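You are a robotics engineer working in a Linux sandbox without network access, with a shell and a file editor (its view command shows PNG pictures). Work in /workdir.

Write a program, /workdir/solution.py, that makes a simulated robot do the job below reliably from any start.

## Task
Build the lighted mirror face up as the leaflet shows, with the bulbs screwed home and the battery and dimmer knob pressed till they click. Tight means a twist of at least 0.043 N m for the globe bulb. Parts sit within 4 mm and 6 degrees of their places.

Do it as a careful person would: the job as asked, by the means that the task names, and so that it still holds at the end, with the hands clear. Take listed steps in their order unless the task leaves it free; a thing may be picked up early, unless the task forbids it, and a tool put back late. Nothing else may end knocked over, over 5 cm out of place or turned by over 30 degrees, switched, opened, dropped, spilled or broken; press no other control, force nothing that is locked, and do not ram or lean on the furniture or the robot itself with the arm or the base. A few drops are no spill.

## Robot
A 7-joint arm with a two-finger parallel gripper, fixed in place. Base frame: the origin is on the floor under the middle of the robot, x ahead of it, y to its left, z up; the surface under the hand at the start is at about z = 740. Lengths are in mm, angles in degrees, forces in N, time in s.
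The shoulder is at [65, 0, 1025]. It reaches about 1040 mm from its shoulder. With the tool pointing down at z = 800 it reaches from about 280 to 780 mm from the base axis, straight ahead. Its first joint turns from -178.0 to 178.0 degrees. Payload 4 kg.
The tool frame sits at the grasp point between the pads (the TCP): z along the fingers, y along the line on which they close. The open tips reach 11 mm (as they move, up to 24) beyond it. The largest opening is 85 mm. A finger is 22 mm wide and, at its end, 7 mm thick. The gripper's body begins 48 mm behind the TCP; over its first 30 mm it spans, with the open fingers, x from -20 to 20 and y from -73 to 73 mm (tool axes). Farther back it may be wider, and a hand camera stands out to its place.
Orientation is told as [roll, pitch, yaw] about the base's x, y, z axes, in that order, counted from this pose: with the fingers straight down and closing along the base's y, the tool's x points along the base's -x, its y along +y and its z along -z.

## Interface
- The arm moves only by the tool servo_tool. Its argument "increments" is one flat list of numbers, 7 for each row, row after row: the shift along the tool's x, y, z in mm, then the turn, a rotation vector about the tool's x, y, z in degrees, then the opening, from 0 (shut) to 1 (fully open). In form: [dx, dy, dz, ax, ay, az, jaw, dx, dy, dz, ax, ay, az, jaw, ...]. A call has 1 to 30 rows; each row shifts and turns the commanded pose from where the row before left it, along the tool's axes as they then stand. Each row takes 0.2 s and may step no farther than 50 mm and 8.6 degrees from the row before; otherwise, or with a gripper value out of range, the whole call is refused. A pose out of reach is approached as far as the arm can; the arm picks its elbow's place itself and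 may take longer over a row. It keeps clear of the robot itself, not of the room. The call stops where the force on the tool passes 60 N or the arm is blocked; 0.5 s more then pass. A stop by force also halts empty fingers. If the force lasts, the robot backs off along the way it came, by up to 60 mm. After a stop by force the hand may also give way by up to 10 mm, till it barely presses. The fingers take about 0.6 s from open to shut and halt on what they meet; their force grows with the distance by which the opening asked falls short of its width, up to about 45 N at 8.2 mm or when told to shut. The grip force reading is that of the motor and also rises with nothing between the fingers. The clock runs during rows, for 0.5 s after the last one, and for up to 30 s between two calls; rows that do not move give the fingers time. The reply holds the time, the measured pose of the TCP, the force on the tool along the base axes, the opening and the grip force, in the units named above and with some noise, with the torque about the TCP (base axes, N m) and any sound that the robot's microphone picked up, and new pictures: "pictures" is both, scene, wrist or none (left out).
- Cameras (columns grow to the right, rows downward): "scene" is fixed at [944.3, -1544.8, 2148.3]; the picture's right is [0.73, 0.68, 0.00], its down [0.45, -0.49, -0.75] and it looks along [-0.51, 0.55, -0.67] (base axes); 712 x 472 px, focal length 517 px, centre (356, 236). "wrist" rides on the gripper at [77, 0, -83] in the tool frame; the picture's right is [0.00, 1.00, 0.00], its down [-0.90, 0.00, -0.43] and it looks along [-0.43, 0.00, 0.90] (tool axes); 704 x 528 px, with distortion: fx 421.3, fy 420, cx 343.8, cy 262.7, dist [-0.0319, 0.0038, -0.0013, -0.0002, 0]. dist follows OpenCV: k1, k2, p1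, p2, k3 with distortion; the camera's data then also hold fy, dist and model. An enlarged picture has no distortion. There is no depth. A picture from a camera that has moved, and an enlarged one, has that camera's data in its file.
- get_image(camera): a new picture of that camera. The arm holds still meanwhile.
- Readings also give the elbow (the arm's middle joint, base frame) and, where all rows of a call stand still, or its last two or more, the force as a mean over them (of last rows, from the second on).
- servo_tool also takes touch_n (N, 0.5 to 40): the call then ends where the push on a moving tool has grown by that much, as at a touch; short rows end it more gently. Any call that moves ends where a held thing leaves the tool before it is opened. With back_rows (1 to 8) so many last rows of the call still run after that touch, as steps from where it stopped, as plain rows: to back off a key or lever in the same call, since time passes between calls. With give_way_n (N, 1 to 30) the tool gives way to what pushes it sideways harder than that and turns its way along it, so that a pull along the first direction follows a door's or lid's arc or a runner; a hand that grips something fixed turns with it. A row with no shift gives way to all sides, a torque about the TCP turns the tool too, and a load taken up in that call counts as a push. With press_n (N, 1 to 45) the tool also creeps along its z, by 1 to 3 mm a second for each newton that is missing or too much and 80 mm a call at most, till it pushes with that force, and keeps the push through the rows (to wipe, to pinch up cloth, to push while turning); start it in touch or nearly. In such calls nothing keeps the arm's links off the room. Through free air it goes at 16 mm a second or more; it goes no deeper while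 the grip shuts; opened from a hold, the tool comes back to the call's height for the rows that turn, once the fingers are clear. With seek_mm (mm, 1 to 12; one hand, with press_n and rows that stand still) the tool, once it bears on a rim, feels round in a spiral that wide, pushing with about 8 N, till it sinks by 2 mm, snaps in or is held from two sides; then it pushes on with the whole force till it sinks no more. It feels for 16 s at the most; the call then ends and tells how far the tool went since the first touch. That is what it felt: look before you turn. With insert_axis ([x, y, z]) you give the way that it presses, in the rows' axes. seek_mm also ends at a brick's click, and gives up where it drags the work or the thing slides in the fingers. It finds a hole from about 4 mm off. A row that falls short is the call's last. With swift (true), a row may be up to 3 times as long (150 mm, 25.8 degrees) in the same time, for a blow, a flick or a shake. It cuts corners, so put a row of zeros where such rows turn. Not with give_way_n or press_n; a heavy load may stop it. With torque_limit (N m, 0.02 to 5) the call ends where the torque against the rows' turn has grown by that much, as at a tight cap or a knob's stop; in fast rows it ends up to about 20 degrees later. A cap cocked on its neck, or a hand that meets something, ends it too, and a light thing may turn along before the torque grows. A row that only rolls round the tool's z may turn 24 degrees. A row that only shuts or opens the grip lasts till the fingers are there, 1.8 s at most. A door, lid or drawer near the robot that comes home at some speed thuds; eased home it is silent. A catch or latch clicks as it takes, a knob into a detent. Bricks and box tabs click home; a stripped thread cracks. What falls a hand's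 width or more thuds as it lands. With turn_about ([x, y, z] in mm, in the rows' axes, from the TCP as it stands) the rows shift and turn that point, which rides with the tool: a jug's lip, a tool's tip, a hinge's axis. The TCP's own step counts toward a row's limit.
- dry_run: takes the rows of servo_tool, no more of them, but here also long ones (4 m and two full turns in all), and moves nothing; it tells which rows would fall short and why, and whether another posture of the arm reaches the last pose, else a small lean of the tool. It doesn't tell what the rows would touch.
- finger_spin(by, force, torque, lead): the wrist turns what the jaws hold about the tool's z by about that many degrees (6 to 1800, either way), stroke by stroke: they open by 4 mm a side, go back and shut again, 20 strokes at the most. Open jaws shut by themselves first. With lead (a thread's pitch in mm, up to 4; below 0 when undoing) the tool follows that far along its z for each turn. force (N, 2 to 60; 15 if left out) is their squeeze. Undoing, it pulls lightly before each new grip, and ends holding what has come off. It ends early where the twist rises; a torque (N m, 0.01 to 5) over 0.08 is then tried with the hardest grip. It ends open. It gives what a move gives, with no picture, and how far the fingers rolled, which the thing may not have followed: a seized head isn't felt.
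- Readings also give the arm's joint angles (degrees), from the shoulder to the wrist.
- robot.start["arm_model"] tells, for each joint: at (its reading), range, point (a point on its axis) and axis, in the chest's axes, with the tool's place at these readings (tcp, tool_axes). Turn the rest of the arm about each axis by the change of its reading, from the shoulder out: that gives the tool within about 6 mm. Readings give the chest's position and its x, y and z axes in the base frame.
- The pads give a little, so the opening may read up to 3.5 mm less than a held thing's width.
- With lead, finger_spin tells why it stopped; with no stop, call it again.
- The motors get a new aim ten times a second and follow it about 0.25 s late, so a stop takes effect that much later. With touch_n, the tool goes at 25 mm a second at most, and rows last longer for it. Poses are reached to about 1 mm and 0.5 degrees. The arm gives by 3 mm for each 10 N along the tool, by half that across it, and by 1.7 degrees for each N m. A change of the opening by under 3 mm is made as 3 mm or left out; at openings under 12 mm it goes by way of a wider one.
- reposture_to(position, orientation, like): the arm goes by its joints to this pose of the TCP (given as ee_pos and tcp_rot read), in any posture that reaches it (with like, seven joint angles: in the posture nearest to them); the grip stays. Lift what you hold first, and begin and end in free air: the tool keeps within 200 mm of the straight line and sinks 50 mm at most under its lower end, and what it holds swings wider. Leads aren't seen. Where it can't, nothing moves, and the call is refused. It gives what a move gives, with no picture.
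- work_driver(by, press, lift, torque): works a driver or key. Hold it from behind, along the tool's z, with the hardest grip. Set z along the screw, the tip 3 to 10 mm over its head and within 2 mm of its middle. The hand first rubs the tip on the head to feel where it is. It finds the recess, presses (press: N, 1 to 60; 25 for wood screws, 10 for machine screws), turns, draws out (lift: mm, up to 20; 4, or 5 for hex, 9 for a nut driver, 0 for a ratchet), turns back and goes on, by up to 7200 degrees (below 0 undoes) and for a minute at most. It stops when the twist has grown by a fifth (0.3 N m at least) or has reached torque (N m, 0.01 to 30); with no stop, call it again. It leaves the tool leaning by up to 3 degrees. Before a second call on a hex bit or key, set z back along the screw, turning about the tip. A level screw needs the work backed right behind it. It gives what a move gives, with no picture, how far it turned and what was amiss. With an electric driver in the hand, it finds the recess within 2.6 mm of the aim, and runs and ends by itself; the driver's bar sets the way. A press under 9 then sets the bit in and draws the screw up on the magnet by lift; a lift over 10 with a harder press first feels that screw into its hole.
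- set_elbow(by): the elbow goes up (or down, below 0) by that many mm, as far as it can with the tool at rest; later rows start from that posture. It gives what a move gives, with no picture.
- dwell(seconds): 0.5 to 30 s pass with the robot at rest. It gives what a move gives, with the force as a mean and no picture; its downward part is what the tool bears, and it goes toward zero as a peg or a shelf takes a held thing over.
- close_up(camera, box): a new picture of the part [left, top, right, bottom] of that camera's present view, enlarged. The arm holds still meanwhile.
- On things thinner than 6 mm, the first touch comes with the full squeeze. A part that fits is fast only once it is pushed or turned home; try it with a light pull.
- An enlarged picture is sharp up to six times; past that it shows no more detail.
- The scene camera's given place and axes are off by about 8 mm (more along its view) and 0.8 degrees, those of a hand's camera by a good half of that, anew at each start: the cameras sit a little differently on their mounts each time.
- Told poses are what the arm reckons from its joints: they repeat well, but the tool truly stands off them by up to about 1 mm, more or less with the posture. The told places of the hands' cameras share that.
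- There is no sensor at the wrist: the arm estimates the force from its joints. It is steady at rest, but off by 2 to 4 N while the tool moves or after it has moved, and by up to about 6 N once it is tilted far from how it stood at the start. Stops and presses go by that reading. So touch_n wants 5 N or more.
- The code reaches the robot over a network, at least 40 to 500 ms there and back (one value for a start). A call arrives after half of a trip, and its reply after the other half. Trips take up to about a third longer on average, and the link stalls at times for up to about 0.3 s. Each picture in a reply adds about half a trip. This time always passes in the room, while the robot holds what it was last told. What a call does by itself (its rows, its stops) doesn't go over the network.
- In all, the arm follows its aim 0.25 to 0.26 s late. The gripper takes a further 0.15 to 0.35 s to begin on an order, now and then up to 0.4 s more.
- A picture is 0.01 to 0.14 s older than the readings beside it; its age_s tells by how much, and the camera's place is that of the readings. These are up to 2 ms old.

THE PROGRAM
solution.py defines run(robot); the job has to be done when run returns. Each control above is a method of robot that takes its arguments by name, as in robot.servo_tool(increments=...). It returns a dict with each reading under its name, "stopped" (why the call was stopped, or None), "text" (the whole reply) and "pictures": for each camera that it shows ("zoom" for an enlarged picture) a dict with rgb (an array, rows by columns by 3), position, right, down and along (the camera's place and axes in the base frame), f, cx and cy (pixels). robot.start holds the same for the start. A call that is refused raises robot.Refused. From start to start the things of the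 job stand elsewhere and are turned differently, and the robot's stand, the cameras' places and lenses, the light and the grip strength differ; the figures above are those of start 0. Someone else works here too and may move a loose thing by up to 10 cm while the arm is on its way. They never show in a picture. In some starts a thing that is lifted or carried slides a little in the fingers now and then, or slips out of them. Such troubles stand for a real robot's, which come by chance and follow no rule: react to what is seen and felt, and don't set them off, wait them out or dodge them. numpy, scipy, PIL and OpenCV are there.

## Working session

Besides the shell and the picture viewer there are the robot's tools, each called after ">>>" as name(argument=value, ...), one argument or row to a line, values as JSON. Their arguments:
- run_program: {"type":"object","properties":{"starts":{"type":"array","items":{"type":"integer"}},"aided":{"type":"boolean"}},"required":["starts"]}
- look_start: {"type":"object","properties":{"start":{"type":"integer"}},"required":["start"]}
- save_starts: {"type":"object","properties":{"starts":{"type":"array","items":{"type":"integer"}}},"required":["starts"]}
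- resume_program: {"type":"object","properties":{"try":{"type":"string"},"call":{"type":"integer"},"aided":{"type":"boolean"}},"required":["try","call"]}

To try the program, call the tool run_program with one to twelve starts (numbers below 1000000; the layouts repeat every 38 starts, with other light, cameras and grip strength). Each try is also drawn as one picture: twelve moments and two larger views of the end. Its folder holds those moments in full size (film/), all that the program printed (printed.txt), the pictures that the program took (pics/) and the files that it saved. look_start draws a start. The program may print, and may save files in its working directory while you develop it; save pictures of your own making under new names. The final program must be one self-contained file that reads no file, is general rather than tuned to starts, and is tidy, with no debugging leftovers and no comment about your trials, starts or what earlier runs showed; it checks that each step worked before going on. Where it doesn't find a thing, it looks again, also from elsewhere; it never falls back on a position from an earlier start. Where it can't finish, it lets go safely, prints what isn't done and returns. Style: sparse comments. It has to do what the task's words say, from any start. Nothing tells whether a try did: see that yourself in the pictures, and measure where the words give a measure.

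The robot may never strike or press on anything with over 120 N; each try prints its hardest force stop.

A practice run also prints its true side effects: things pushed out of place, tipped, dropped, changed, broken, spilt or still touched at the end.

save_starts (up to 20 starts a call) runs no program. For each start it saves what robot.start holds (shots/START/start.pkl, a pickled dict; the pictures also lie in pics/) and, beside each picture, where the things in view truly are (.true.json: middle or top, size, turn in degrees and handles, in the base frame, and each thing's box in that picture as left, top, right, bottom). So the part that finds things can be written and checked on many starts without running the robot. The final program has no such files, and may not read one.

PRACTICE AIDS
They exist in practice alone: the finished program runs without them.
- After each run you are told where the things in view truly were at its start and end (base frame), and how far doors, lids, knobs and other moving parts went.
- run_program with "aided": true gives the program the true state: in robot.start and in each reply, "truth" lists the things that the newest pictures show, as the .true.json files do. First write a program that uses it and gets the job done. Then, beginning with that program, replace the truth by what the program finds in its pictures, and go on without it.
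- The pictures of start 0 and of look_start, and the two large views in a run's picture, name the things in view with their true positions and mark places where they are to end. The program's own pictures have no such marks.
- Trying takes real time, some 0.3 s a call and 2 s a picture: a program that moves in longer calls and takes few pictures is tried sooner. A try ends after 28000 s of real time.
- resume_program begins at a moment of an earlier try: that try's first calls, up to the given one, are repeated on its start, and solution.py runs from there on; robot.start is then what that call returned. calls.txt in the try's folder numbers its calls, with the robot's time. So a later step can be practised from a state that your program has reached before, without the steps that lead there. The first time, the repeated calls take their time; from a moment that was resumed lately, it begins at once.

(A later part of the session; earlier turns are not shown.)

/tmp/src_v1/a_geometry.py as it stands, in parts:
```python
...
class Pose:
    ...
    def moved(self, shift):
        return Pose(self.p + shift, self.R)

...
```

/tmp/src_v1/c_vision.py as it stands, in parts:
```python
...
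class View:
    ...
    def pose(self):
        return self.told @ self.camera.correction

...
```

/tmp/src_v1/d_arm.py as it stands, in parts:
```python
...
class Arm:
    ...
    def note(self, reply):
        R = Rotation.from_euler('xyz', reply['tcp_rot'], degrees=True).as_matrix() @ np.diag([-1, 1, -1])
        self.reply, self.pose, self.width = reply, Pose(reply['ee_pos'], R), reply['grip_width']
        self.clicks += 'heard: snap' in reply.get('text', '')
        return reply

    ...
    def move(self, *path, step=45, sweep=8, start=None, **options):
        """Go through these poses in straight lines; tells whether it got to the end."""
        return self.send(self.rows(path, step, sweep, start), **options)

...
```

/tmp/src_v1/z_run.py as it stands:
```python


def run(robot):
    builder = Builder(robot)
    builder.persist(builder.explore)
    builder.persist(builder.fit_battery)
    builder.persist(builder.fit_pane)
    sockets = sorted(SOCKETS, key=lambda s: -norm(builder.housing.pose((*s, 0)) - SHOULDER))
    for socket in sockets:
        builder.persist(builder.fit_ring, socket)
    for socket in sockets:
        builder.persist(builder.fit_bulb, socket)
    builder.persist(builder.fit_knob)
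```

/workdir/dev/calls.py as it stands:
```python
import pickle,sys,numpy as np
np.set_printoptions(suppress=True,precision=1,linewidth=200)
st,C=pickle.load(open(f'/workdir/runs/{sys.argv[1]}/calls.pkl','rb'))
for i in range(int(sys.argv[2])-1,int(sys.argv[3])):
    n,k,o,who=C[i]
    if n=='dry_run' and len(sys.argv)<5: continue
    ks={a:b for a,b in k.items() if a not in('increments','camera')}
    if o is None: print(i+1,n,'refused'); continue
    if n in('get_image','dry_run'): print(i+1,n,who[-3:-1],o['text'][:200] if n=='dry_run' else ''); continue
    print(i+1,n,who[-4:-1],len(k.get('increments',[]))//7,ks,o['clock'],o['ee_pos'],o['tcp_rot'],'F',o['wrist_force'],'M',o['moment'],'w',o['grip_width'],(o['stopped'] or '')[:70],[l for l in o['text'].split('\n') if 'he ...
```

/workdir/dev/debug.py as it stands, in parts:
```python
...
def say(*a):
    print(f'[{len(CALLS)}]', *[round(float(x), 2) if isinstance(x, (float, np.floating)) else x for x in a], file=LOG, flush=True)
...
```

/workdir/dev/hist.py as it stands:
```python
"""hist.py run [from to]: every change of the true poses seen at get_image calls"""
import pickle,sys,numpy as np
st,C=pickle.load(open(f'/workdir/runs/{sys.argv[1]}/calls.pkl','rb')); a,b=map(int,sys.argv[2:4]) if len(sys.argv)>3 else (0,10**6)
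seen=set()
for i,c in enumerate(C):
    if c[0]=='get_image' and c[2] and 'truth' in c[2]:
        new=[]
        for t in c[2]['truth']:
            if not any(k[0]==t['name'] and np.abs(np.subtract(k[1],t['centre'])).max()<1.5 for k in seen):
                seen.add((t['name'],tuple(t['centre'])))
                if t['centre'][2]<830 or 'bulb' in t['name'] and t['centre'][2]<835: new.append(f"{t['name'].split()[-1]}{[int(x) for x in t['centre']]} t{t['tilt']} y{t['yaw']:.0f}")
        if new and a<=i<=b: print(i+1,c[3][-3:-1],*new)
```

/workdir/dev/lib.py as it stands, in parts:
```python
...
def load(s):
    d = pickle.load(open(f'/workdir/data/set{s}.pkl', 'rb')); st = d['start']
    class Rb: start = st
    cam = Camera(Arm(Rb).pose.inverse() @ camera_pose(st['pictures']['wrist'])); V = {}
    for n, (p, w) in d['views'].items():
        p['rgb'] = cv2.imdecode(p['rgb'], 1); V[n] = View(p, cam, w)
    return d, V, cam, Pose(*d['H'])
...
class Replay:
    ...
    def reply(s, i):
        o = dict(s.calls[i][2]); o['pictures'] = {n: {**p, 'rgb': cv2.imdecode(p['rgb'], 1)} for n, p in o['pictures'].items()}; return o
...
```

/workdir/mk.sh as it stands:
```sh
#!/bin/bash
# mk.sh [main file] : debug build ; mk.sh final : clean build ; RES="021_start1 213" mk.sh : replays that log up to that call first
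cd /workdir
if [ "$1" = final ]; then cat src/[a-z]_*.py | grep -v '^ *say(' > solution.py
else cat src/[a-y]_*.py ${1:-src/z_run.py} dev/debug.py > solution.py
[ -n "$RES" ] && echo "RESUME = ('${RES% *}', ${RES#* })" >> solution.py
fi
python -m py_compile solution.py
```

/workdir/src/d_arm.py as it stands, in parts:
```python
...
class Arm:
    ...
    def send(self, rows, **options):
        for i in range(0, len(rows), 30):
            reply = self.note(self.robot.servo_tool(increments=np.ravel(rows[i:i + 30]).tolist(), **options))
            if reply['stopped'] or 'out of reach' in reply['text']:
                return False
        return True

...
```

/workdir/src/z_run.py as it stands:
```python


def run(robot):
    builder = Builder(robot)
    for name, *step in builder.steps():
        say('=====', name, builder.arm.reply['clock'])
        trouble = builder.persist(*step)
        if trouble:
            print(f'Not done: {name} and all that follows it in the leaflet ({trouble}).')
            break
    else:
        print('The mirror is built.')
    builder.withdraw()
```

View /tmp/a.png

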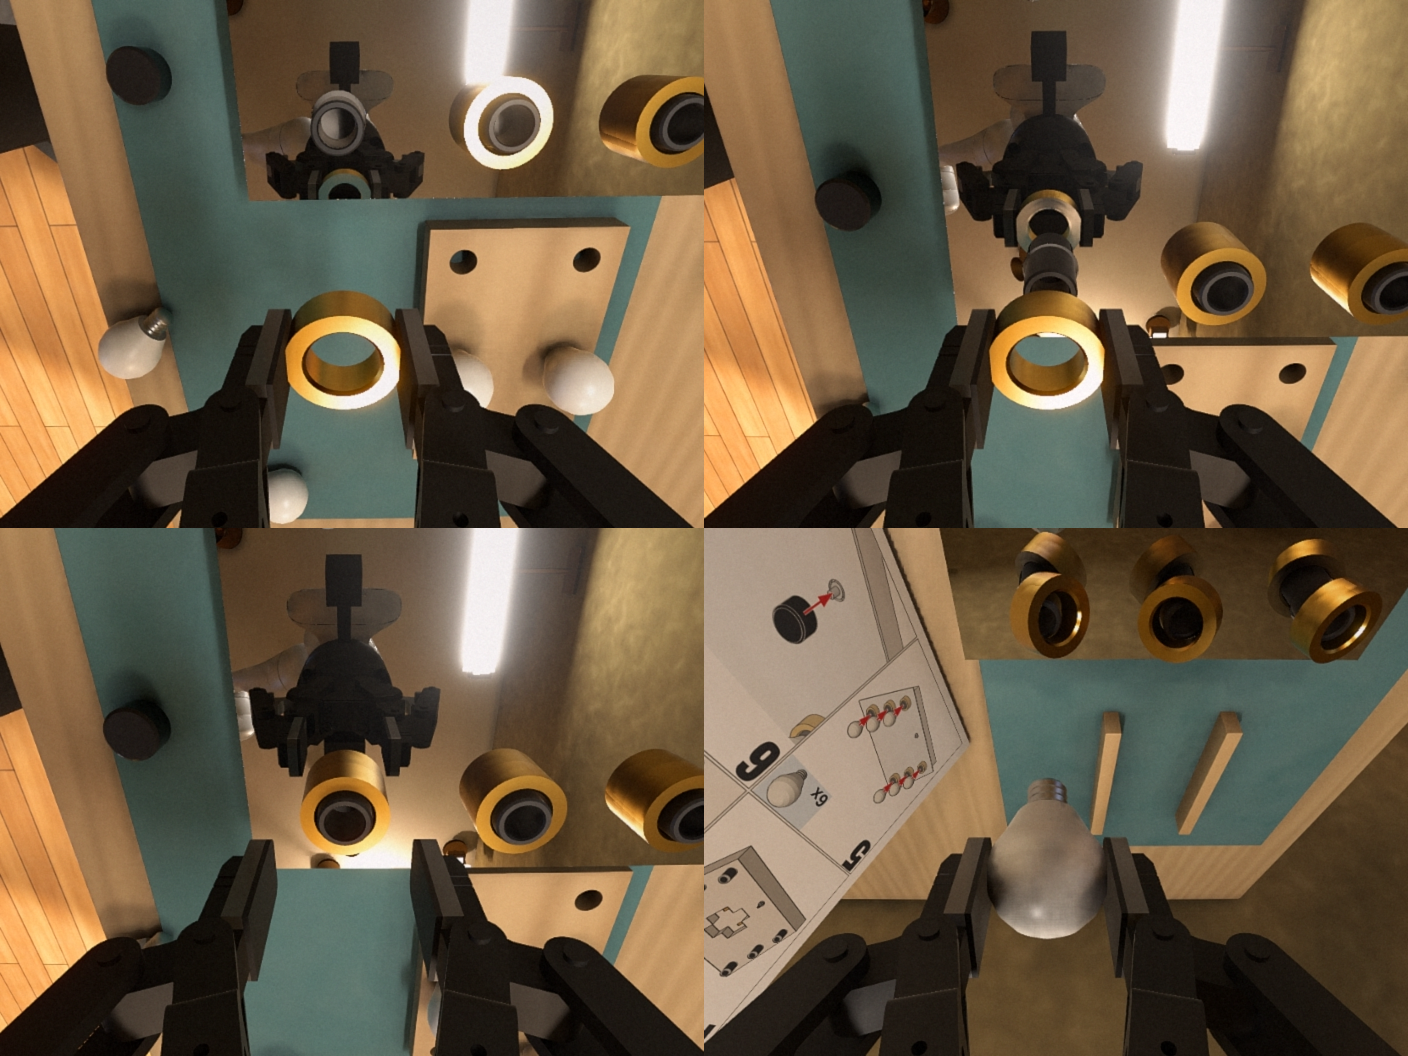

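```bash
cd /workdir; head -3 runs/024_start24/log.txt | cut -c1-150; grep -v "   level" runs/024_start24/log.txt | cut -c1-170 | awk 'NR>9' | grep -v "entry\|gripped\|   grip\|   stroke\|as much\|grew" | sed 's/housing@.*err/err/' | grep -v "in hand.*change \[ *-\?0\.[0-9]* *-\?0\.[0-9]* *-\?0\.[0-9]* *\]" | head -170
```

```text
[0] ===== finding the kit 0.0
[12] housing [391.76 629.98 781.58] -45.6
[24] calibrated 0.75 [387.43 629.81 785.57] [-2.66  2.01 -4.07] [-0.15 -0.15  0.12]
[45] found knob@[-122 -171   14] t0/0 err[-0.   0.5 -0.5]
[45] ===== the battery 53.4
[48] pick battery@[  -6 -155   14] t0/0 err[ 0.2 -0.4 -0.3] yaw-0.2 0.95 moved [-0.21 -0.23 -0.12] lean 0.0 jaw 60 roll 5.89 ease 65.94
[55] track housing 0.79 [ 0.36 -0.1  -0.  ] err[-0.2 -0.3  8.6]
[57] track housing 0.6 [-0.01 -0.   -0.  ] err[-0.2 -0.3  8.6]
[60] lowered [0.45 0.44 0.51] False [1.4, -1.5, -1.0]
[63] in seat battery@[ 0 11 49] t1/1 err[0.2 0.  0.3] yaw0.4 0.88 0.88 [-0.05  0.42 12.71]
[67] touched [-0.69 -0.69 -1.08]
[68] pressed 25 [-0.29  1.51 -6.08] [-5.9, -10.1, 25.3]
[69] pressed 36 [ 0.21  1.81 -7.48] [-6.2, -13.0, 36.4]
[70] STOPPED stopped in row 9: the force on the tool passed its limit at 61 N (the readings are from after the stop); the commanded pose is now the measured one
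[70] HEARD ['heard: snap']
[70] pressed 45 [  1.61   3.81 -10.58] [0.5, -1.2, 1.9]
[73] in seat battery@[ 0 11 35] t0/0 err[-0.7 -0.7 -1.6] yaw0.3 0.92 0.92 [-0.2   0.7  -1.16]
[73] ===== the pane 120.0
[73] shift bulb@[157 -53  25] t69/67 err[-0.3  0.  -0.2]
[79] pane pane@[-295  -26   33] t0/0 err[-0.7  0.1 -0.2] yaw0.3 0.79 [-295.16  -26.11  -16.23]
[81] pane plan -30 8
[85] pane edge 0.8 [-0.34  0.52  0.29]
[89] lifted 2.7 [107.6, 77.4, -11.0, 56.8, 102.5, 79.9, 138.5] [ 0.98 -0.47 -0.94] [1.1, 1.2, -4.7]
[92] probe 0.24 [ 0.02 -0.08  0.23] [ 0.2   0.11 -0.94]
[103] pane pane@[-1  1 49] t0/0 err[-0.3 -0.  -0.1] yaw-0.1 0.56 [-0.95  0.86 -0.13]
[103] track housing 0.67 [0.18 0.6  0.  ] err[-0.   0.3  8.6]
[103] ===== ring 1 177.5
[106] pick ring@[  82 -162   14] t2/0 err[0.7 0.4 0.7] 0.86 moved [0.47 0.08 1.05] lean 24.0 jaw 50 roll 73.82 ease 80.47
[113] in hand ring@[-46  10  95] t2/3 err[0.6 0.5 0.6] [0.73 0.65] change [0.3  0.2  1.01] [ 0.21 -2.23 -0.02]
[113] track housing 0.72 [ 0.01  0.22 -0.  ] err[-0.   0.5  8.6]
[115] track housing 0.69 [-0.02 -0.18 -0.  ] err[-0.   0.3  8.6]
[118] lowered [-0.39  0.83  1.56] False [0.9, 1.6, 2.9]
[121] in seat ring@[-105   69   57] t1/0 err[0.2 0.3 0.6] 0.87 0.87 [-0.23  0.17  1.12]
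[121] ===== ring 2 203.3
[124] pick ring@[ 369 -158   12] t3/0 err[-0.5  0.3 -1.1] 0.8 moved [ 0.01  0.39 -0.71] lean 12.0 jaw 50 roll -96.43 ease 68.02
[131] in hand ring@[167  32 114] t5/4 err[ 0.2  0.3 -0.7] [0.81 0.74] change [ 0.01  0.08 -1.06] [ 0.1  -4.07  0.  ]
[131] track housing 0.71 [ 0.52  0.05 -0.  ] err[0.5 0.4 8.6]
[133] track housing 0.69 [-0.14 -0.02 -0.  ] err[0.3 0.4 8.6]
[136] lowered [-0.26  0.52 16.83] True [-2.3, -1.6, -2.0]
[137] STOPPED stopped in row 10: it sank and bears again, or is held from two sides; the commanded pose is now the measured one
[137] SOUGHT [-0.76 -0.38  0.53] stopped in row 10: it sank and bears again, or is held from two sides; the commanded pose is now the measured one
[140] in seat ring@[105  68  56] t0/0 err[-0.4  0.4 -0.3] 0.74 0.74 [-0.23 -0.92  0.09]
[140] ===== ring 3 241.8
[143] pick ring@[ 253 -138   13] t1/0 err[-0.2  0.4 -0.2] 0.77 moved [ 0.27 -0.09  0.17] lean 12.0 jaw 50 roll 85.57 ease 71.75
[150] track housing 0.68 [-0.   -0.12  0.  ] err[0.3 0.3 8.6]
[152] track housing 0.63 [-0.17 -0.05  0.  ] err[0.2 0.2 8.6]
[155] lowered [-0.03  0.24  0.81] False [-0.2, -0.1, 0.2]
[158] in seat ring@[-105    1   57] t1/0 err[ 0.1 -0.3  0.1] 0.73 0.73 [-0.13  0.42  0.54]
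[158] ===== ring 4 266.2
[161] pick ring@[313 -96  13] t1/0 err[-0.3  0.9 -0.5] 0.77 moved [-0.01  0.53  0.24] lean 0.0 jaw 50 roll -81.09 ease 63.24
[168] track housing 0.68 [ 0.09 -0.05  0.  ] err[0.3 0.1 8.6]
[170] track housing 0.67 [-0.06  0.04  0.  ] err[0.2 0.2 8.6]
[173] lowered [0.   0.29 0.27] False [2.5, 1.0, 0.8]
[176] in seat ring@[-105  -67   57] t0/0 err[0.3 0.1 0.4] 0.65 0.65 [-0.04  0.13  0.83]
[176] ===== ring 5 295.4
[179] pick ring@[223 -76  12] t1/0 err[ 0.3  0.2 -1. ] 0.78 moved [ 0.05  0.53 -0.42] lean 0.0 jaw 50 roll -89.94 ease 61.23
[186] track housing 0.6 [-0.14  0.53 -0.  ] err[0.1 0.7 8.6]
[188] track housing 0.6 [-0.03 -0.03 -0.  ] err[0.  0.7 8.6]
[191] lowered [-0.09  0.15  0.8 ] False [1.2, 2.0, 2.8]
[194] in seat ring@[105   1  56] t1/0 err[-0.2  0.5  0. ] 0.59 0.59 [0.31 0.49 0.42]
[194] ===== ring 6 324.3
[197] pick ring@[411  23  13] t1/0 err[-0.5  0.7 -0.5] 0.85 moved [ 0.32  0.59 -0.38] lean 0.0 jaw 50 roll -74.85 ease 4.66
[204] track housing 0.85 [ 0.35 -0.42 -0.  ] err[0.4 0.3 8.6]
[206] track housing 0.65 [-0.26 -0.26 -0.  ] err[0.1 0.  8.6]
[209] lowered [-0.37  0.08  0.39] False [-0.8, 0.8, 1.1]
[212] in seat ring@[105 -67  56] t0/0 err[-0.2  0.4 -0.4] 0.66 0.66 [ 0.06  0.19 -0.05]
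[212] ===== bulb 1 349.2
[215] pick bulb@[375 -59  26] t67/67 err[-0.2  0.2  0.1] 0.9 moved [0.12 0.24 0.42] lean 28.0 jaw 52.6 roll 34.02 ease 90.6
[222] in hand bulb@[-103   74  192] t1/1 err[ 0.2  0.1 -0.2] [0.78 0.69] change [-1.18  0.11  1.38] [-0.93 -0.45  0.  ]
[222] track housing 0.77 [-0.48  0.29 -0.  ] err[-0.3  0.3  8.6]
[224] track housing 0.77 [-0.09  0.02 -0.  ] err[-0.4  0.3  8.6]
[227] lowered [ 0.08  0.6  -0.13] False [1.8, 2.7, -1.7]
[230] in seat bulb@[-105   69   98] t0/0 err[0.  0.3 0.3] 0.0 0.73 [-0.22 -0.    8.82]
[235] track housing 0.56 [0.19 0.71 0.  ] err[-0.2  1.   8.6]
[235] in seat bulb@[-105   68   98] t0/0 err[-0.4 -0.3  1. ] 0.74 0.74 [-0.01 -1.69  9.46]
[236] wind 22 35 0
[307] in seat bulb@[-105   69   91] t0/0 err[-0.3  0.6  1.8] 0.98 0.98 [ 0.13 -0.23  2.28]
[307] ===== bulb 2 547.0
[310] pick bulb@[255   1  44] t1/0 err[0.1 0.2 0.4] 0.73 moved [0.46 0.86 0.52] lean 15.0 jaw 52.6 roll 71.87 ease 17.0
[317] track housing 0.78 [0.99 0.16 0.  ] err[0.7 0.2 8.6]
[319] track housing 0.8 [-0.16  0.02  0.  ] err[0.6 0.2 8.6]
[322] lowered [ 0.09  0.08 -0.11] False [0.6, 1.1, -0.2]
[325] in seat bulb@[105  69  98] t0/0 err[-0.   0.3  0.7] 0.0 0.64 [-0.37 -0.43  9.1 ]
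[330] track housing 0.63 [ 0.37 -0.44  0.  ] err[ 1.  -0.2  8.6]
[330] in seat bulb@[105  69  99] t0/0 err[0.5 0.  1.2] 0.88 0.88 [-0.49 -0.05  9.63]
[331] wind 14 45 0
[414] in seat bulb@[111  73  94] t0/0 err[-0.4  0.6  1.4] 0.87 0.87 [5.44 4.06 4.77]
[419] track housing 0.36 [ 5.6   1.89 -0.  ] err[-2.4  0.7  8.6]
[425] track housing 0.44 [6.46 0.75 0.  ] err[-1.6 -0.5  8.6]
[430] in seat bulb@[111  74  93] t0/0 err[0.  0.6 0.9] 0.86 0.86 [1.27 0.12 4.32]
[430] TROUBLE install the bulb is not home
[436] track housing 0.56 [ 2.61  1.57 -0.  ] err[1.  1.1 8.6]
[436] in seat bulb@[111  74  94] t0/0 err[-0.   0.7  1.7] 0.88 0.88 [ 0.19 -2.35  5.16]
[437] wind 14 45 0
[476] in seat bulb@[111  77  99] t0/0 err[ 4.8 -3.8  9.8] 0.0 0.15 [-0.32  0.66 10.24]
[481] track housing 0.36 [-4.85 -1.88 -0.  ] err[ 0.2 -1.8  8.6]
[487] track housing 0.42 [-5.42 -0.19 -0.  ] err[-0.4 -0.1  8.6]
[492] in seat bulb@[105  76  90] t0/0 err[ 0.2 -0.3  0.6] 0.85 0.85 [-1.53  2.47  1.04]
[492] ===== bulb 3 909.5
[495] pick bulb@[324   2  44] t1/0 err[-0.8  0.6  0.7] 0.73 moved [0.82 1.42 0.5 ] lean 15.0 jaw 52.6 roll 92.67 ease 27.39
[503] track housing 0.66 [-0.3  -0.09  0.  ] err[-0.7 -0.2  8.6]
[505] track housing 0.68 [ 0.46  0.35 -0.  ] err[-0.2  0.2  8.6]
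[508] lowered [-0.57  0.29  0.19] False [-0.1, 0.8, 1.2]
[511] in seat bulb@[-104    5   98] t0/0 err[-0.3 -0.4  0.6] 0.83 0.83 [0.01 0.16 9.08]
[512] wind 14 45 0
[571] in seat bulb@[-104    6   91] t0/0 err[0.  0.2 1.7] 0.91 0.91 [-0.18  0.85  2.18]
[571] ===== bulb 4 1077.8
[574] pick bulb@[255  72  43] t1/0 err[-0.1  0.2  0. ] 0.79 moved [1.15 0.62 0.65] lean 15.0 jaw 52.6 roll -110.81 ease 9.49
[581] track housing 0.73 [ 0.3   0.96 -0.  ] err[-0.9  0.1  8.6]
[583] track housing 0.65 [ 0.17 -0.52 -0.  ] err[-0.8 -0.4  8.6]
[586] lowered [-0.36 -0.3   0.32] False [0.7, -1.1, 2.5]
[589] in seat bulb@[-103  -63   98] t0/0 err[-0.1  0.5  0.7] 0.86 0.86 [0.46 0.13 9.29]
[593] spin None ['fingers rolled: 400.0'] [270.2 659.3 844.9] 54.0
[594] spin None ['fingers rolled: 400.0'] [271.2 660.9 842.1] 54.3
[595] spin the twist at the wrist rose to the torque asked for ['fingers rolled: 271.0'] [270.3 659.5 840.8] 54.3
[597] in seat bulb@[-103  -62   90] t0/0 err[-0.1  0.9  1.1] 0.95 0.95 [0.11 0.41 1.67]
[597] ===== bulb 5 1222.5
[600] pick bulb@[300 211  20] t67/68 err[-0.7 -0.3 -0. ] 0.77 moved [-0.36 -0.58  0.63] lean 15.0 jaw 52.6 roll 58.18 ease 0.96
[607] track housing 0.56 [-0.29 -0.2   0.  ] err[-0.1 -0.6  8.6]
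[609] track housing 0.47 [-0.01 -0.29 -0.  ] err[-0.1 -0.9  8.6]
[612] lowered [-0.41 -0.45  6.8 ] True [0.1, -1.3, -0.5]
[613] STOPPED stopped in row 10: it sank and bears again, or is held from two sides; the commanded pose is now the measured one
[613] SOUGHT [-2.51 -1.15  2.2 ] stopped in row 10: it sank and bears again, or is held from two sides; the commanded pose is now the measured one
[616] in seat bulb@[105   9  97] t0/0 err[-0.9  0.8 -0.4] 0.82 0.82 [-1.46 -1.53  8.8 ]
[620] spin None ['fingers rolled: 400.0'] [467.  560.3 841.5] 54.0
[621] spin None ['fingers rolled: 400.0'] [467.5 559.2 839.5] 54.3
[622] spin the twist at the wrist rose to the torque asked for ['fingers rolled: 271.0'] [467.5 559.9 838.1] 54.0
[624] in seat bulb@[106   9  89] t0/0 err[-0.4 -0.2  0.1] 0.85 0.85 [-0.39 -1.86  1.55]
[624] ===== bulb 6 1377.4
[624] shift bulb@[157 -53  25] t69/67 err[-1.3 -1.  -0.2]
[624] TROUBLE install no way to take a bulb
[625] shift bulb@[157 -53  25] t69/67 err[-1.3 -1.  -0.2]
[625] TROUBLE install no way to take a bulb
[626] shift bulb@[157 -53  25] t69/67 err[-1.3 -1.  -0.2]
[626] TROUBLE install no way to take a bulb
[627] REACH ['out of reach, approached as far as the arm can: row 1 (row 1: joint 4 at its end (1 is at the shoulder); short by 6.0 mm and 0.0 degrees)']
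[627] shift bulb@[157 -53  25] t69/67 err[-1.3 -1.  -0.2]
[627] TROUBLE install no way to take a bulb
[628] REACH ['out of reach, approached as far as the arm can: row 2 (row 2: joint 4 at its end (1 is at the shoulder); short by 3.0 mm and 0.0 degrees)']
[628] shift bulb@[157 -53  25] t69/67 err[-1.3 -1.  -0.2]
[628] TROUBLE install no way to take a bulb
[629] REACH ['out of reach, approached as far as the arm can: row 1 (row 1: joint 4 at its end (1 is at the shoulder); short by 3.0 mm and 0.0 degrees)']
[629] shift bulb@[157 -53  25] t69/67 err[-1.3 -1.  -0.2]
[629] TROUBLE install no way to take a bulb
[630] REACH ['out of reach, approached as far as the arm can: row 1 (row 1: joint 4 at its end (1 is at the shoulder); short by 4.0 mm and 0.0 degrees)']
[630] shift bulb@[157 -53  25] t69/67 err[-1.3 -1.  -0.2]
[630] TROUBLE install no way to take a bulb
[631] REACH ['out of reach, approached as far as the arm can: row 1 (row 1: joint 4 at its end (1 is at the shoulder); short by 4.0 mm and 0.0 degrees)']
[631] shift bulb@[157 -53  25] t69/67 err[-1.3 -1.  -0.2]
[631] TROUBLE install no way to take a bulb
[632] REACH ['out of reach, approached as far as the arm can: row 1 (row 1: joint 4 at its end (1 is at the shoulder); short by 7.0 mm and 0.0 degrees)']
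[632] real time 2291.63 cpu 65.09
```

```bash
cd /workdir; grep "   grip\|   stroke\|wind" runs/024_start24/log.txt | cut -c1-120 | paste - - | cut -c1-200 | head -90; python dev/hist.py 024_start24 225 600
```

```text
[236] wind 22 35 0	[239]    grip 37.5 17.1 [-1.38 -0.15  0.48]
[240]    stroke True 69.97 0 [-0.12, 0.0, 0.03] [-2.6, -2.0, -2.2]	[243]    grip 37.5 18.8 [-1.38 -0.55 -0.17]
[244]    stroke True 70.42 69.97 [-0.12, 0.15, -0.19] [-1.6, -1.1, -0.5]	[247]    grip 37.5 18.4 [-1.48 -0.55 -0.03]
[248]    stroke True 69.71 140.4 [0.04, 0.2, -0.09] [-0.4, -1.4, -3.9]	[251]    grip 37.5 17.9 [-1.58  0.55 -0.48]
[252]    stroke True 69.99 210.11 [-0.16, -0.02, -0.04] [1.1, 0.5, -0.3]	[255]    grip 37.2 18.2 [-1.18 -0.35 -0.54]
[256]    stroke True 70.07 280.1 [0.12, -0.03, -0.09] [-1.0, 0.6, -2.9]	[259]    grip 36.9 17.5 [-0.98  0.15 -0.5 ]
[260]    stroke True 70.05 350.17 [-0.04, 0.55, -0.01] [1.5, 0.2, -0.3]	[263]    grip 37.2 18.3 [-0.98 -0.25 -0.05]
[264]    stroke True 70.16 420.22 [-0.2, 0.19, -0.14] [0.3, 1.1, -2.8]	[267]    grip 37.5 17.6 [-0.78 -0.75 -0.41]
[268]    stroke True 69.85 490.38 [-0.1, -0.01, -0.14] [-1.9, -0.9, -2.4]	[271]    grip 37.5 18.1 [-0.78 -0.15 -0.26]
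[272]    stroke True 70.19 560.23 [0.02, 0.42, 0.03] [1.3, -0.5, -0.3]	[275]    grip 37.5 18.0 [-0.38 -0.55 -0.52]
[276]    stroke True 69.77 630.42 [-0.2, 0.24, -0.06] [-1.3, -1.5, 1.0]	[279]    grip 37.5 18.4 [-0.28 -0.35 -0.07]
[280]    stroke True 70.19 700.19 [-0.19, 0.12, -0.02] [0.4, 2.3, -1.6]	[283]    grip 37.2 16.6 [-0.38 -0.45 -0.43]
[284]    stroke True 69.61 770.38 [-0.18, 0.11, -0.08] [1.2, 2.5, -2.2]	[287]    grip 37.2 16.9 [-0.28 -0.65 -0.59]
[288]    stroke True 70.44 839.99 [-0.01, 0.03, -0.06] [-1.7, 1.5, -2.3]	[291]    grip 36.9 17.4 [-0.18 -0.85 -0.94]
[292]    stroke True 69.82 910.43 [0.06, 0.24, 0.02] [0.2, 1.8, -2.9]	[295]    grip 37.2 17.9 [-0.28 -0.05  0.51]
[296]    stroke True 70.12 980.25 [0.16, 0.19, -0.01] [2.8, 0.3, -3.5]	[299]    grip 37.2 18.6 [-0.18 -0.55 -0.05]
[300]    stroke False 24.17 1050.38 [0.16, 0.28, -0.08] [0.4, -0.4, -2.2]	[303]    grip 37.5 18.4 [-0.08 -0.95  0.14]
[304]    stroke False 5.95 1074.55 [-0.12, 0.28, -0.1] [1.8, 0.1, -1.1]	[331] wind 14 45 0
[334]    grip 37.5 17.2 [-0.67  0.04 -0.24]	[335]    stroke True 89.9 0 [-0.08, 0.28, -0.12] [-2.2, 0.6, -0.2]
[338]    grip 37.5 19.3 [-0.37 -0.86  0.56]	[339]    stroke True 89.8 89.9 [-0.01, -0.02, -0.12] [-3.7, -1.2, -0.4]
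[342]    grip 37.5 17.8 [-0.07 -2.66 -0.45]	[343]    stroke True 89.73 179.7 [-0.11, 0.31, -0.12] [-2.4, 1.6, 0.3]
[346]    grip 37.5 17.9 [ 0.23 -1.56  1.35]	[347]    stroke True 90.25 269.43 [0.07, 0.22, -0.01] [-7.6, -1.4, 2.9]
[350]    grip 37.5 18.7 [ 1.03 -2.06  0.65]	[351]    stroke True 89.85 359.69 [0.05, 0.17, -0.02] [-10.9, -1.4, 1.4]
[354]    grip 36.9 17.6 [ 2.03 -2.96 -0.05]	[355]    stroke True 89.73 449.54 [-0.37, 0.29, -0.05] [-11.7, 2.4, 1.3]
[358]    grip 36.9 18.4 [ 3.53 -4.06 -0.15]	[359]    stroke True 90.25 539.27 [-0.43, 0.25, -0.14] [-6.2, 6.3, -0.2]
[362]    grip 36.9 18.5 [10.73 -6.26 -0.15]	[363]    stroke True 90.33 629.52 [-0.18, 0.0, -0.11] [3.4, 5.1, 0.8]
[366]    grip 37.5 17.8 [ 5.53 -4.96  0.56]	[367]    stroke True 90.23 719.85 [-0.26, -0.2, -0.05] [6.8, -1.1, 2.6]
[370]    grip 37.2 18.1 [ 2.43 -1.26  0.56]	[371]    stroke False 81.03 810.07 [-0.3, 0.19, -0.01] [1.0, 0.7, -0.5]
[374]    grip 37.5 18.3 [-1.67 -0.46  0.69]	[375]    stroke True 90.53 891.1 [-0.02, 0.29, 0.05] [2.1, -6.8, 0.6]
[378]    grip 37.2 18.4 [-2.77  5.04  1.29]	[379]    stroke False 31.23 981.63 [-0.49, 0.06, -0.06] [-0.8, 1.9, -0.7]
[382]    grip 37.2 16.8 [-3.17  0.54  0.73]	[383]    stroke True 90.75 1012.85 [-0.12, 0.23, -0.06] [4.2, -7.1, 2.5]
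[386]    grip 36.9 18.2 [-4.07  6.44  0.04]	[387]    stroke True 89.33 1103.6 [0.0, 0.13, -0.03] [6.4, -3.3, 0.0]
[390]    grip 37.2 17.9 [-13.47   6.84   1.04]	[391]    stroke True 89.41 1192.93 [-0.14, 0.21, -0.08] [-4.7, -2.3, 2.6]
[394]    grip 37.2 18.4 [-6.37  4.04  0.41]	[395]    stroke True 89.85 1282.34 [0.09, 0.15, -0.1] [-11.1, -1.0, 3.1]
[398]    grip 36.9 19.3 [ 1.13 -1.66 -0.19]	[399]    stroke True 89.98 1372.19 [-0.23, -0.02, 0.01] [-7.9, 5.3, 1.1]
[402]    grip 37.2 17.4 [10.33 -6.86 -0.39]	[403]    stroke True 90.3 1462.17 [-0.33, -0.04, 0.01] [-2.7, 6.6, 0.5]
[406]    grip 37.2 18.6 [10.23 -7.16  0.61]	[407]    stroke False 65.83 1552.47 [-0.08, 0.01, -0.07] [0.4, 2.3, -1.2]
[410]    grip 37.5 17.7 [ 7.13 -2.76  2.21]	[411]    stroke True 89.83 1618.3 [-0.4, 0.18, -0.07] [10.0, 3.5, 0.5]
[437] wind 14 45 0	[440]    grip 37.5 18.3 [-2.25  1.19  0.62]
[441]    stroke True 90.31 0 [-0.24, 0.39, -0.1] [0.7, -3.1, 2.5]	[444]    grip 37.2 18.0 [-2.15  1.09 -0.17]
[445]    stroke True 89.93 90.31 [-0.11, -0.1, -0.02] [0.0, -3.5, 1.5]	[448]    grip 37.2 17.8 [-2.45  2.39 -0.27]
[449]    stroke True 90.01 180.24 [-0.7, 0.28, -0.26] [4.7, -0.1, 1.7]	[452]    grip 37.5 18.5 [-2.45  2.89  0.23]
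[453]    stroke True 89.79 270.25 [-0.31, 0.02, -0.05] [6.4, -0.9, -0.1]	[456]    grip 37.2 18.2 [-2.95  2.99  0.02]
[457]    stroke True 90.01 360.04 [-0.2, 0.0, -0.02] [6.9, -4.3, 0.5]	[460]    grip 36.9 18.2 [-4.65  3.89  1.02]
[461]    stroke True 89.78 450.05 [0.08, -0.03, -0.05] [4.0, -5.2, -0.2]	[464]    grip 37.5 17.8 [-11.15   3.29  -0.28]
[465]    stroke True 89.64 539.83 [-0.11, 0.17, 0.03] [-4.9, -3.7, 4.0]	[468]    grip 37.2 17.4 [-4.85  3.79  1.02]
[469]    stroke False 75.86 629.47 [-0.17, -0.19, -0.27] [-0.2, 1.7, -2.1]	[472]    grip 37.2 18.6 [-3.75 -1.11  0.81]
[473]    stroke False 6.53 705.33 [-0.13, 0.03, -0.21] [0.7, 1.9, -0.4]	[512] wind 14 45 0
[515]    grip 37.5 18.8 [-0.29 -0.2   0.38]	[516]    stroke True 90.1 0 [-0.31, 0.22, -0.2] [0.8, 1.6, 1.9]
[519]    grip 37.5 17.9 [ 0.21 -1.3   1.48]	[520]    stroke True 89.75 90.1 [-0.12, 0.23, -0.05] [-2.2, 0.0, -0.3]
[523]    grip 37.5 18.8 [ 0.31 -0.6   0.88]	[524]    stroke True 90.15 179.85 [-0.02, 0.13, -0.14] [-1.1, -2.4, 1.3]
[527]    grip 37.5 18.2 [ 0.01 -0.    0.48]	[528]    stroke True 90.0 269.99 [-0.03, 0.1, -0.11] [0.1, 0.6, 0.5]
[531]    grip 37.5 17.7 [ 0.41 -1.    0.28]	[532]    stroke True 90.12 359.99 [-0.12, -0.02, 0.05] [-2.6, -0.2, 0.0]
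[535]    grip 37.5 18.3 [ 0.41 -0.6   0.18]	[536]    stroke True 89.97 450.12 [-0.19, 0.32, -0.09] [-0.9, 1.9, 1.6]
[539]    grip 37.5 17.8 [ 0.51 -0.6   0.88]	[540]    stroke False 37.65 540.09 [0.17, 0.33, -0.02] [0.5, 0.3, -0.2]
[543]    grip 36.9 18.6 [ 0.61 -0.5   0.57]	[544]    stroke True 90.05 577.74 [-0.01, 0.21, -0.03] [-1.5, -2.0, 0.0]
[547]    grip 36.9 17.9 [ 0.71 -0.6   0.77]	[548]    stroke True 90.02 667.79 [0.16, 0.34, 0.03] [-1.3, 0.4, 0.1]
[551]    grip 36.9 17.7 [ 0.31 -0.    1.07]	[552]    stroke True 89.92 757.81 [0.14, 0.04, -0.11] [0.5, 0.2, 1.8]
[555]    grip 36.9 17.3 [ 0.51 -0.    0.37]	[556]    stroke True 90.0 847.73 [-0.02, 0.1, -0.04] [-0.2, 2.7, -0.1]
[559]    grip 36.9 17.8 [ 0.41 -0.   -0.03]	[560]    stroke True 90.0 937.73 [-0.09, 0.1, -0.13] [0.3, -0.1, -0.2]
[563]    grip 36.9 17.5 [ 0.61 -0.6   0.27]	[564]    stroke False 56.25 1027.73 [-0.1, 0.51, -0.23] [1.4, 0.3, -0.8]
[567]    grip 37.2 18.2 [ 0.81 -0.7   1.01]	[568]    stroke False 9.17 1083.98 [-0.06, 0.35, 0.05] [2.0, 0.3, 0.4]
230 ['install', 'measure'] bulb[363, 753, 829] t0 y-162
307 ['install', 'measure'] bulb[364, 753, 821] t0 y-157
325 ['install', 'measure'] bulb[510, 603, 829] t0 y13
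414 ['install', 'measure'] housing[397, 632, 777] t0 y-47 pane[397, 633, 787] t0 y-48 ring[418, 509, 796] t0 y47 ring[468, 555, 796] t0 y147 ring[275, 662, 796] t0 y-127 ring[374, 755, 796] t0 y137 ring[325, 709, 796] t0 y-62 ring[517, 601, 796] t0 y-3 pack[405, 639, 776] t0 y133 bulb[518, 601, 824] t0 y95 bulb[375, 755, 821] t0 y-159
476 ['install', 'measure'] housing[393, 633, 777] t0 y-45 pane[393, 634, 787] t0 y-45 ring[419, 511, 796] t0 y49 ring[467, 559, 796] t0 y149 ring[270, 659, 796] t0 y-125 ring[366, 755, 796] t0 y139 ring[318, 707, 796] t0 y-60 ring[515, 607, 796] t0 y-1 pack[400, 641, 776] t0 y135 bulb[515, 608, 821] t0 y19 bulb[366, 756, 821] t0 y-157
511 ['install', 'measure'] bulb[319, 708, 829] t0 y119
571 ['install', 'measure'] bulb[319, 708, 821] t0 y123
589 ['install', 'measure'] bulb[271, 659, 829] t0 y-1
597 ['install', 'measure'] bulb[271, 659, 821] t0 y0
```

```bash
cd /workdir; python dev/calls.py 024_start24 349 368 j | sed "s/servo_tool//; s/\['install', //" | cut -c1-230; python - <<'EOF'
import pickle
st,C=pickle.load(open('/workdir/runs/024_start24/calls.pkl','rb'))
print(C[360][2]['text']); print(C[358][2]['text'])
EOF
```

```text
349  ['wind', 'follow', 'move'] 13 {} 622.5 [518.7, 596.7, 843.5] [0.1, 13.6, -82.3] F [-1.2, 0.2, -1.4] M [-0.46, 0.19, 0.03] w 50.4  [] [44.2, 69.5, -19.5, 27.9, 8.6, 74.5, 46.3]
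350  ['wind', 'grip', 'stay'] 1 {} 624.0 [512.2, 598.5, 844.8] [-0.4, 14.1, -81.5] F [-7.5, -4.1, 1.4] M [0.01, 0.46, 0.09] w 37.5  [] [44.1, 69.1, -20.0, 28.8, 8.2, 74.2, 46.9]
351  ['screw_home', 'wind', 'move'] 12 {'torque_limit': 0.25} 627.2 [506.9, 603.5, 844.3] [-0.2, 13.9, -171.7] F [-10.9, -1.4, 1.4] M [0.05, 0.17, -0.02] w 37.5  [] [59.2, 67.3, 6.9, 30.5, 4.1, 73.1, -49.6]
352  ['wind', 'grip', 'stay'] 1 {} 629.0 [506.9, 603.6, 844.4] [-0.2, 13.9, -171.7] F [1.2, 0.4, -1.7] M [-0.08, 0.21, -0.02] w 50.1  [] [59.2, 67.2, 6.8, 30.6, 4.2, 73.0, -49.6]
353  ['wind', 'follow', 'move'] 13 {} 632.4 [519.8, 595.9, 841.6] [0.4, 13.8, -81.9] F [-2.0, -0.3, -1.4] M [-0.18, 0.3, -0.17] w 50.4  [] [43.9, 69.1, -19.6, 29.0, 8.6, 73.4, 46.7]
354  ['wind', 'grip', 'stay'] 1 {} 634.3 [513.2, 597.6, 843.4] [-0.1, 13.7, -81.6] F [-8.1, -2.2, 2.4] M [0.1, 0.53, -0.02] w 36.9  [] [44.2, 69.0, -19.7, 29.0, 8.4, 74.0, 46.6]
355  ['screw_home', 'wind', 'move'] 12 {'torque_limit': 0.25} 637.5 [506.4, 603.5, 842.8] [0.1, 13.9, -171.5] F [-11.7, 2.4, 1.3] M [-0.37, 0.29, -0.05] w 36.9  [] [59.3, 67.5, 7.0, 30.3, 4.1, 73.2, -49.5]
356  ['wind', 'grip', 'stay'] 1 {} 639.2 [506.3, 603.6, 842.9] [0.1, 14.0, -171.5] F [0.9, 1.3, -1.4] M [-0.28, 0.09, -0.05] w 49.5  [] [59.4, 67.4, 7.0, 30.5, 4.2, 73.1, -49.6]
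357  ['wind', 'follow', 'move'] 13 {} 642.6 [521.2, 594.2, 840.9] [0.3, 13.9, -82.2] F [-0.5, -0.3, -0.9] M [-0.17, 0.51, 0.02] w 50.1  [] [43.6, 69.1, -19.6, 29.4, 8.5, 73.1, 46.6]
358  ['wind', 'grip', 'stay'] 1 {} 643.9 [514.7, 596.5, 842.6] [-0.3, 13.8, -82.1] F [-10.4, -2.3, 2.3] M [-0.05, 0.52, 0.16] w 36.9  [] [44.0, 69.1, -19.7, 29.0, 8.3, 73.9, 46.4]
359  ['screw_home', 'wind', 'move'] 12 {'torque_limit': 0.25} 647.2 [514.0, 601.0, 841.8] [-0.2, 14.2, -172.1] F [-6.2, 6.3, -0.2] M [-0.43, 0.25, -0.14] w 36.9  [] [58.8, 67.6, 7.2, 30.3, 4.0, 72.7, -49.5]
360  ['wind', 'grip', 'stay'] 1 {} 649.1 [514.0, 601.1, 841.8] [-0.2, 14.2, -172.1] F [0.9, 2.8, -2.8] M [-0.52, 0.27, -0.22] w 49.5  [] [58.8, 67.6, 7.2, 30.2, 4.0, 72.7, -49.5]
361  ['wind', 'follow', 'move'] 13 {} 652.5 [516.4, 595.7, 840.5] [0.0, 13.3, -82.1] F [1.1, -0.2, 0.2] M [-0.09, 0.36, 0.07] w 49.5  [] [44.2, 69.3, -19.4, 28.8, 8.6, 74.0, 46.3]
362  ['wind', 'grip', 'stay'] 1 {} 654.0 [521.9, 594.3, 841.9] [0.8, 13.4, -82.3] F [8.1, 1.1, -0.1] M [-0.21, 0.45, -0.1] w 36.9  [] [44.0, 68.9, -19.2, 29.4, 8.8, 73.2, 46.2]
363  ['screw_home', 'wind', 'move'] 12 {'torque_limit': 0.25} 657.6 [514.1, 599.9, 841.0] [0.5, 14.5, -172.0] F [3.4, 5.1, 0.8] M [-0.18, 0.0, -0.11] w 36.9  [] [59.1, 67.8, 7.8, 29.9, 4.1, 73.2, -49.7]
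364  ['wind', 'grip', 'stay'] 1 {} 659.4 [514.0, 599.9, 840.9] [0.5, 14.5, -172.0] F [0.6, 0.6, -1.4] M [-0.09, 0.0, -0.09] w 49.5  [] [59.1, 67.9, 7.8, 29.9, 4.1, 73.2, -49.7]
365  ['wind', 'follow', 'move'] 13 {} 662.7 [514.6, 596.2, 839.9] [-0.1, 14.1, -82.1] F [6.1, 1.3, -1.8] M [-0.29, 0.38, -0.12] w 50.4  [] [43.8, 68.6, -19.8, 30.6, 8.3, 72.5, 46.3]
366  ['wind', 'grip', 'stay'] 1 {} 664.2 [516.7, 595.6, 841.9] [0.3, 14.1, -82.1] F [9.1, -0.6, -0.3] M [-0.31, 0.6, -0.01] w 37.5  [] [43.7, 68.3, -19.7, 31.0, 8.4, 72.1, 46.3]
367  ['screw_home', 'wind', 'move'] 12 {'torque_limit': 0.25} 667.8 [514.3, 597.4, 841.2] [0.1, 14.2, -172.0] F [6.8, -1.1, 2.6] M [-0.26, -0.2, -0.05] w 37.5  [] [58.9, 67.1, 7.8, 31.5, 3.6, 72.2, -49.2]
368  ['wind', 'grip', 'stay'] 1 {} 669.6 [514.3, 597.4, 841.1] [0.1, 14.2, -171.8] F [2.1, 1.7, 0.3] M [-0.25, 0.3, -0.05] w 50.1  [] [58.8, 67.1, 7.8, 31.5, 3.6, 72.2, -49.0]
clock: 652.5
ee_pos: [516.4, 595.7, 840.5]
tcp_rot: [0.0, 13.3, -82.1]
wrist_force: [1.1, -0.2, 0.2]
moment: [-0.09, 0.36, 0.07]
grip_width: 49.5
gripper_force: 0.1
joint angles: [44.2, 69.3, -19.4, 28.8, 8.6, 74.0, 46.3]
elbow: [345.0, 270.0, 1175.9]
joints allow a turn about the tool's z of: [230.0, -130.0]
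chest position: [0.0, -0.2, 1024.8]
chest axes: [[1.0, 0.0, 0.0], [0.0, 1.0, 0.0], [0.0, 0.0, 1.0]]
stops so far: 1, the hardest at 61 N
clock: 647.2
ee_pos: [514.0, 601.0, 841.8]
tcp_rot: [-0.2, 14.2, -172.1]
wrist_force: [-6.2, 6.3, -0.2]
moment: [-0.43, 0.25, -0.14]
grip_width: 36.9
gripper_force: 18.0
joint angles: [58.8, 67.6, 7.2, 30.3, 4.0, 72.7, -49.5]
elbow: [266.7, 330.0, 1184.0]
joints allow a turn about the tool's z of: [130.0, -230.0]
chest position: [-0.1, -0.1, 1024.8]
chest axes: [[1.0, 0.0, 0.0002], [0.0, 1.0, -0.0001], [-0.0002, 0.0001, 1.0]]
stops so far: 1, the hardest at 61 N
```

```bash
cd /workdir; python - <<'EOF'
import pickle
st,C=pickle.load(open('/workdir/runs/024_start24/calls.pkl','rb'))
print([ (k,v) for k,v in C[594][2].items() if k not in('text','pictures')][8:]); print(C[594][2]['text'][-400:])
st,C=pickle.load(open('/workdir/runs/024_start1/calls.pkl','rb'))
print(C[208][1]); print(C[209][1])
EOF
cat > dev/pop.py <<'EOF'

def run(robot):
    a = Arm(robot); a.jaw = 28.5
    def truth():
        robot.get_image(camera='wrist'); say('   true', a.pose.p, a.reply['wrist_force'], [(t['centre'], t['tilt']) for t in TRUTH if 'ring' in t['name'] or 'pane' in t['name'] or 'hous' in t['name']])
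    truth()
    import pickle as pk
    C = pk.load(open('/workdir/runs/024_start1/calls.pkl', 'rb'))[1]
    for i in (208, 209, 210):
        a.note(robot.servo_tool(**C[i][1])); truth()
    a.jaw = 44
    a.move(a.pose.moved(60 * Z)); truth()
EOF
./mk.sh dev/pop.py
```

```text
[('gripper_force', 0.0), ('joint angles', [70.4, 64.8, -8.0, 35.6, 8.1, 79.3, -1.6]), ('elbow', [193.0, 357.1, 1205.2]), ('chest position', [0.0, -0.2, 1024.8]), ('chest axes', [[1.0, 0.0, 0.0], [0.0, 1.0, 0.0], [0.0, 0.0, 1.0]]), ('stops so far', '1, the hardest at 61 N'), ('fingers rolled', 271.0), ('strokes', 4)]
[0.43, 2.13, 0.62]
moment: [-0.51, 0.26, -0.13]
grip_width: 54.3
gripper_force: 0.0
joint angles: [70.4, 64.8, -8.0, 35.6, 8.1, 79.3, -1.6]
elbow: [193.0, 357.1, 1205.2]
chest position: [0.0, -0.2, 1024.8]
chest axes: [[1.0, 0.0, 0.0], [0.0, 1.0, 0.0], [0.0, 0.0, 1.0]]
stops so far: 1, the hardest at 61 N
fingers rolled: 271.0
strokes: 4
stopped: the twist at the wrist rose to the torque asked for
{'increments': [0.04803016099731277, -0.012096114271540798, 2.7279620716238546, 0.0021069231410729052, 0.03216698061649206, -0.006630837067272726, 0.3352941176470588, 0.046500015435070256, -0.01199032913074185, 2.7279890500396227, 0.0021069231410729052, 0.03216698061649206, -0.006630837067272726, 0.3352941176470588, 0.04496984273653309, -0.01188472009896661, 2.7280151655070823, 0.0021069231410729052, 0.03216698061649206, -0.006630837067272726, 0.3352941176470588, 0.043439643406562964, -0.011779287211059478, 2.7280404180176143, 0.0021069231410729052, 0.03216698061649206, -0.006630837067272726, 0.3352941176470588, 0.04190941795003041, -0.011674030501806747, 2.728064807562889, 0.0021069231410729052, 0.03216698061649206, -0.006630837067272726, 0.3352941176470588, 0.040379166871814594, -0.01156895000593658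, 2.7280883341348585, 0.0021069231410729052, 0.03216698061649206, -0.006630837067272726, 0.3352941176470588, 0.038848890676803076, -0.011464045758118994, 2.7281109977257607, 0.0021069231410729052, 0.03216698061649206, -0.006630837067272726, 0.3352941176470588, 0.03731858986989178, -0.011359317792965869, 2.7281327983281187, 0.0021069231410729052, 0.03216698061649206, -0.006630837067272726, 0.3352941176470588, 0.03578826495598469, -0.011254766145030905, 2.728153735934739, 0.0021069231410729052, 0.03216698061649206, -0.006630837067272726, 0.3352941176470588], 'touch_n': 7}
{'increments': [0.0, 0.0, 0.0, 0.0, 0.0, 0.0, 0.5188235294117647]}
```

>>> resume_program(
  try="runs/024_start1",
  call=208,
  aided=true,
)

```text
start 1: the program ran to its end; ended at 298 s after 9 calls; force stops 2, the hardest at 60 N; side effects: none; picture: runs/025_start1/film.png
truly, at the start (base frame, mm): mirror housing middle [330.0, 471.0, 777.0], turned -45.0 degrees; mirror pane middle [103.0, 662.0, 771.0], turned -45.0 degrees; trim ring middle [423.0, 283.0, 753.0], turned -57.0 degrees; trim ring middle [406.0, 211.0, 753.0], turned -158.0 degrees; trim ring middle [497.0, 202.0, 753.0], turned 126.0 degrees; trim ring middle [142.0, 411.0, 753.0], turned 89.0 degrees; trim ring middle [582.0, 187.0, 753.0], turned -147.0 degrees; trim ring middle [459.0, 146.0, 753.0], turned -45.0 degrees; battery pack middle [197.0, 337.0, 754.0], turned -131.0 degrees; globe bulb middle [358.0, 161.0, 757.0], turned 135.0 degrees; globe bulb middle [510.0, 291.0, 775.0], turned -45.0 degrees; globe bulb middle [510.0, 113.0, 762.0], turned -105.0 degrees; globe bulb middle [595.0, 469.0, 756.0], turned -171.0 degrees; globe bulb middle [559.0, 340.0, 775.0], turned -45.0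 degrees; globe bulb middle [609.0, 291.0, 775.0], turned -45.0 degrees; black dimmer knob middle [273.0, 294.0, 754.0], turned -179.0 degrees
truly, at the end (base frame, mm): mirror housing middle [330.0, 473.0, 777.0], turned -44.0 degrees; mirror pane middle [330.0, 474.0, 787.0], turned -44.0 degrees; trim ring middle [406.0, 400.0, 796.0], turned -49.0 degrees; trim ring middle [453.0, 447.0, 796.0], turned -136.0 degrees; trim ring middle [357.0, 351.0, 796.0], turned 29.0 degrees; trim ring middle [255.0, 547.0, 796.0], turned 18.0 degrees; globe bulb middle [358.0, 161.0, 757.0], turned 135.0 degrees; globe bulb middle [510.0, 291.0, 775.0], turned -45.0 degrees; globe bulb middle [510.0, 113.0, 762.0], turned -105.0 degrees; globe bulb middle [595.0, 469.0, 756.0], turned -171.0 degrees; globe bulb middle [559.0, 340.0, 775.0], turned -45.0 degrees; globe bulb middle [609.0, 291.0, 775.0], turned -45.0 degrees; black dimmer knob middle [273.0, 294.0, 754.0], turned -179.0 degrees; project board middle [305.0, 446.0, 755.0], turned -45.0 degrees; mirror leaflet middle [466.0, 694.0, 873.0], turned -39.0 degrees
```

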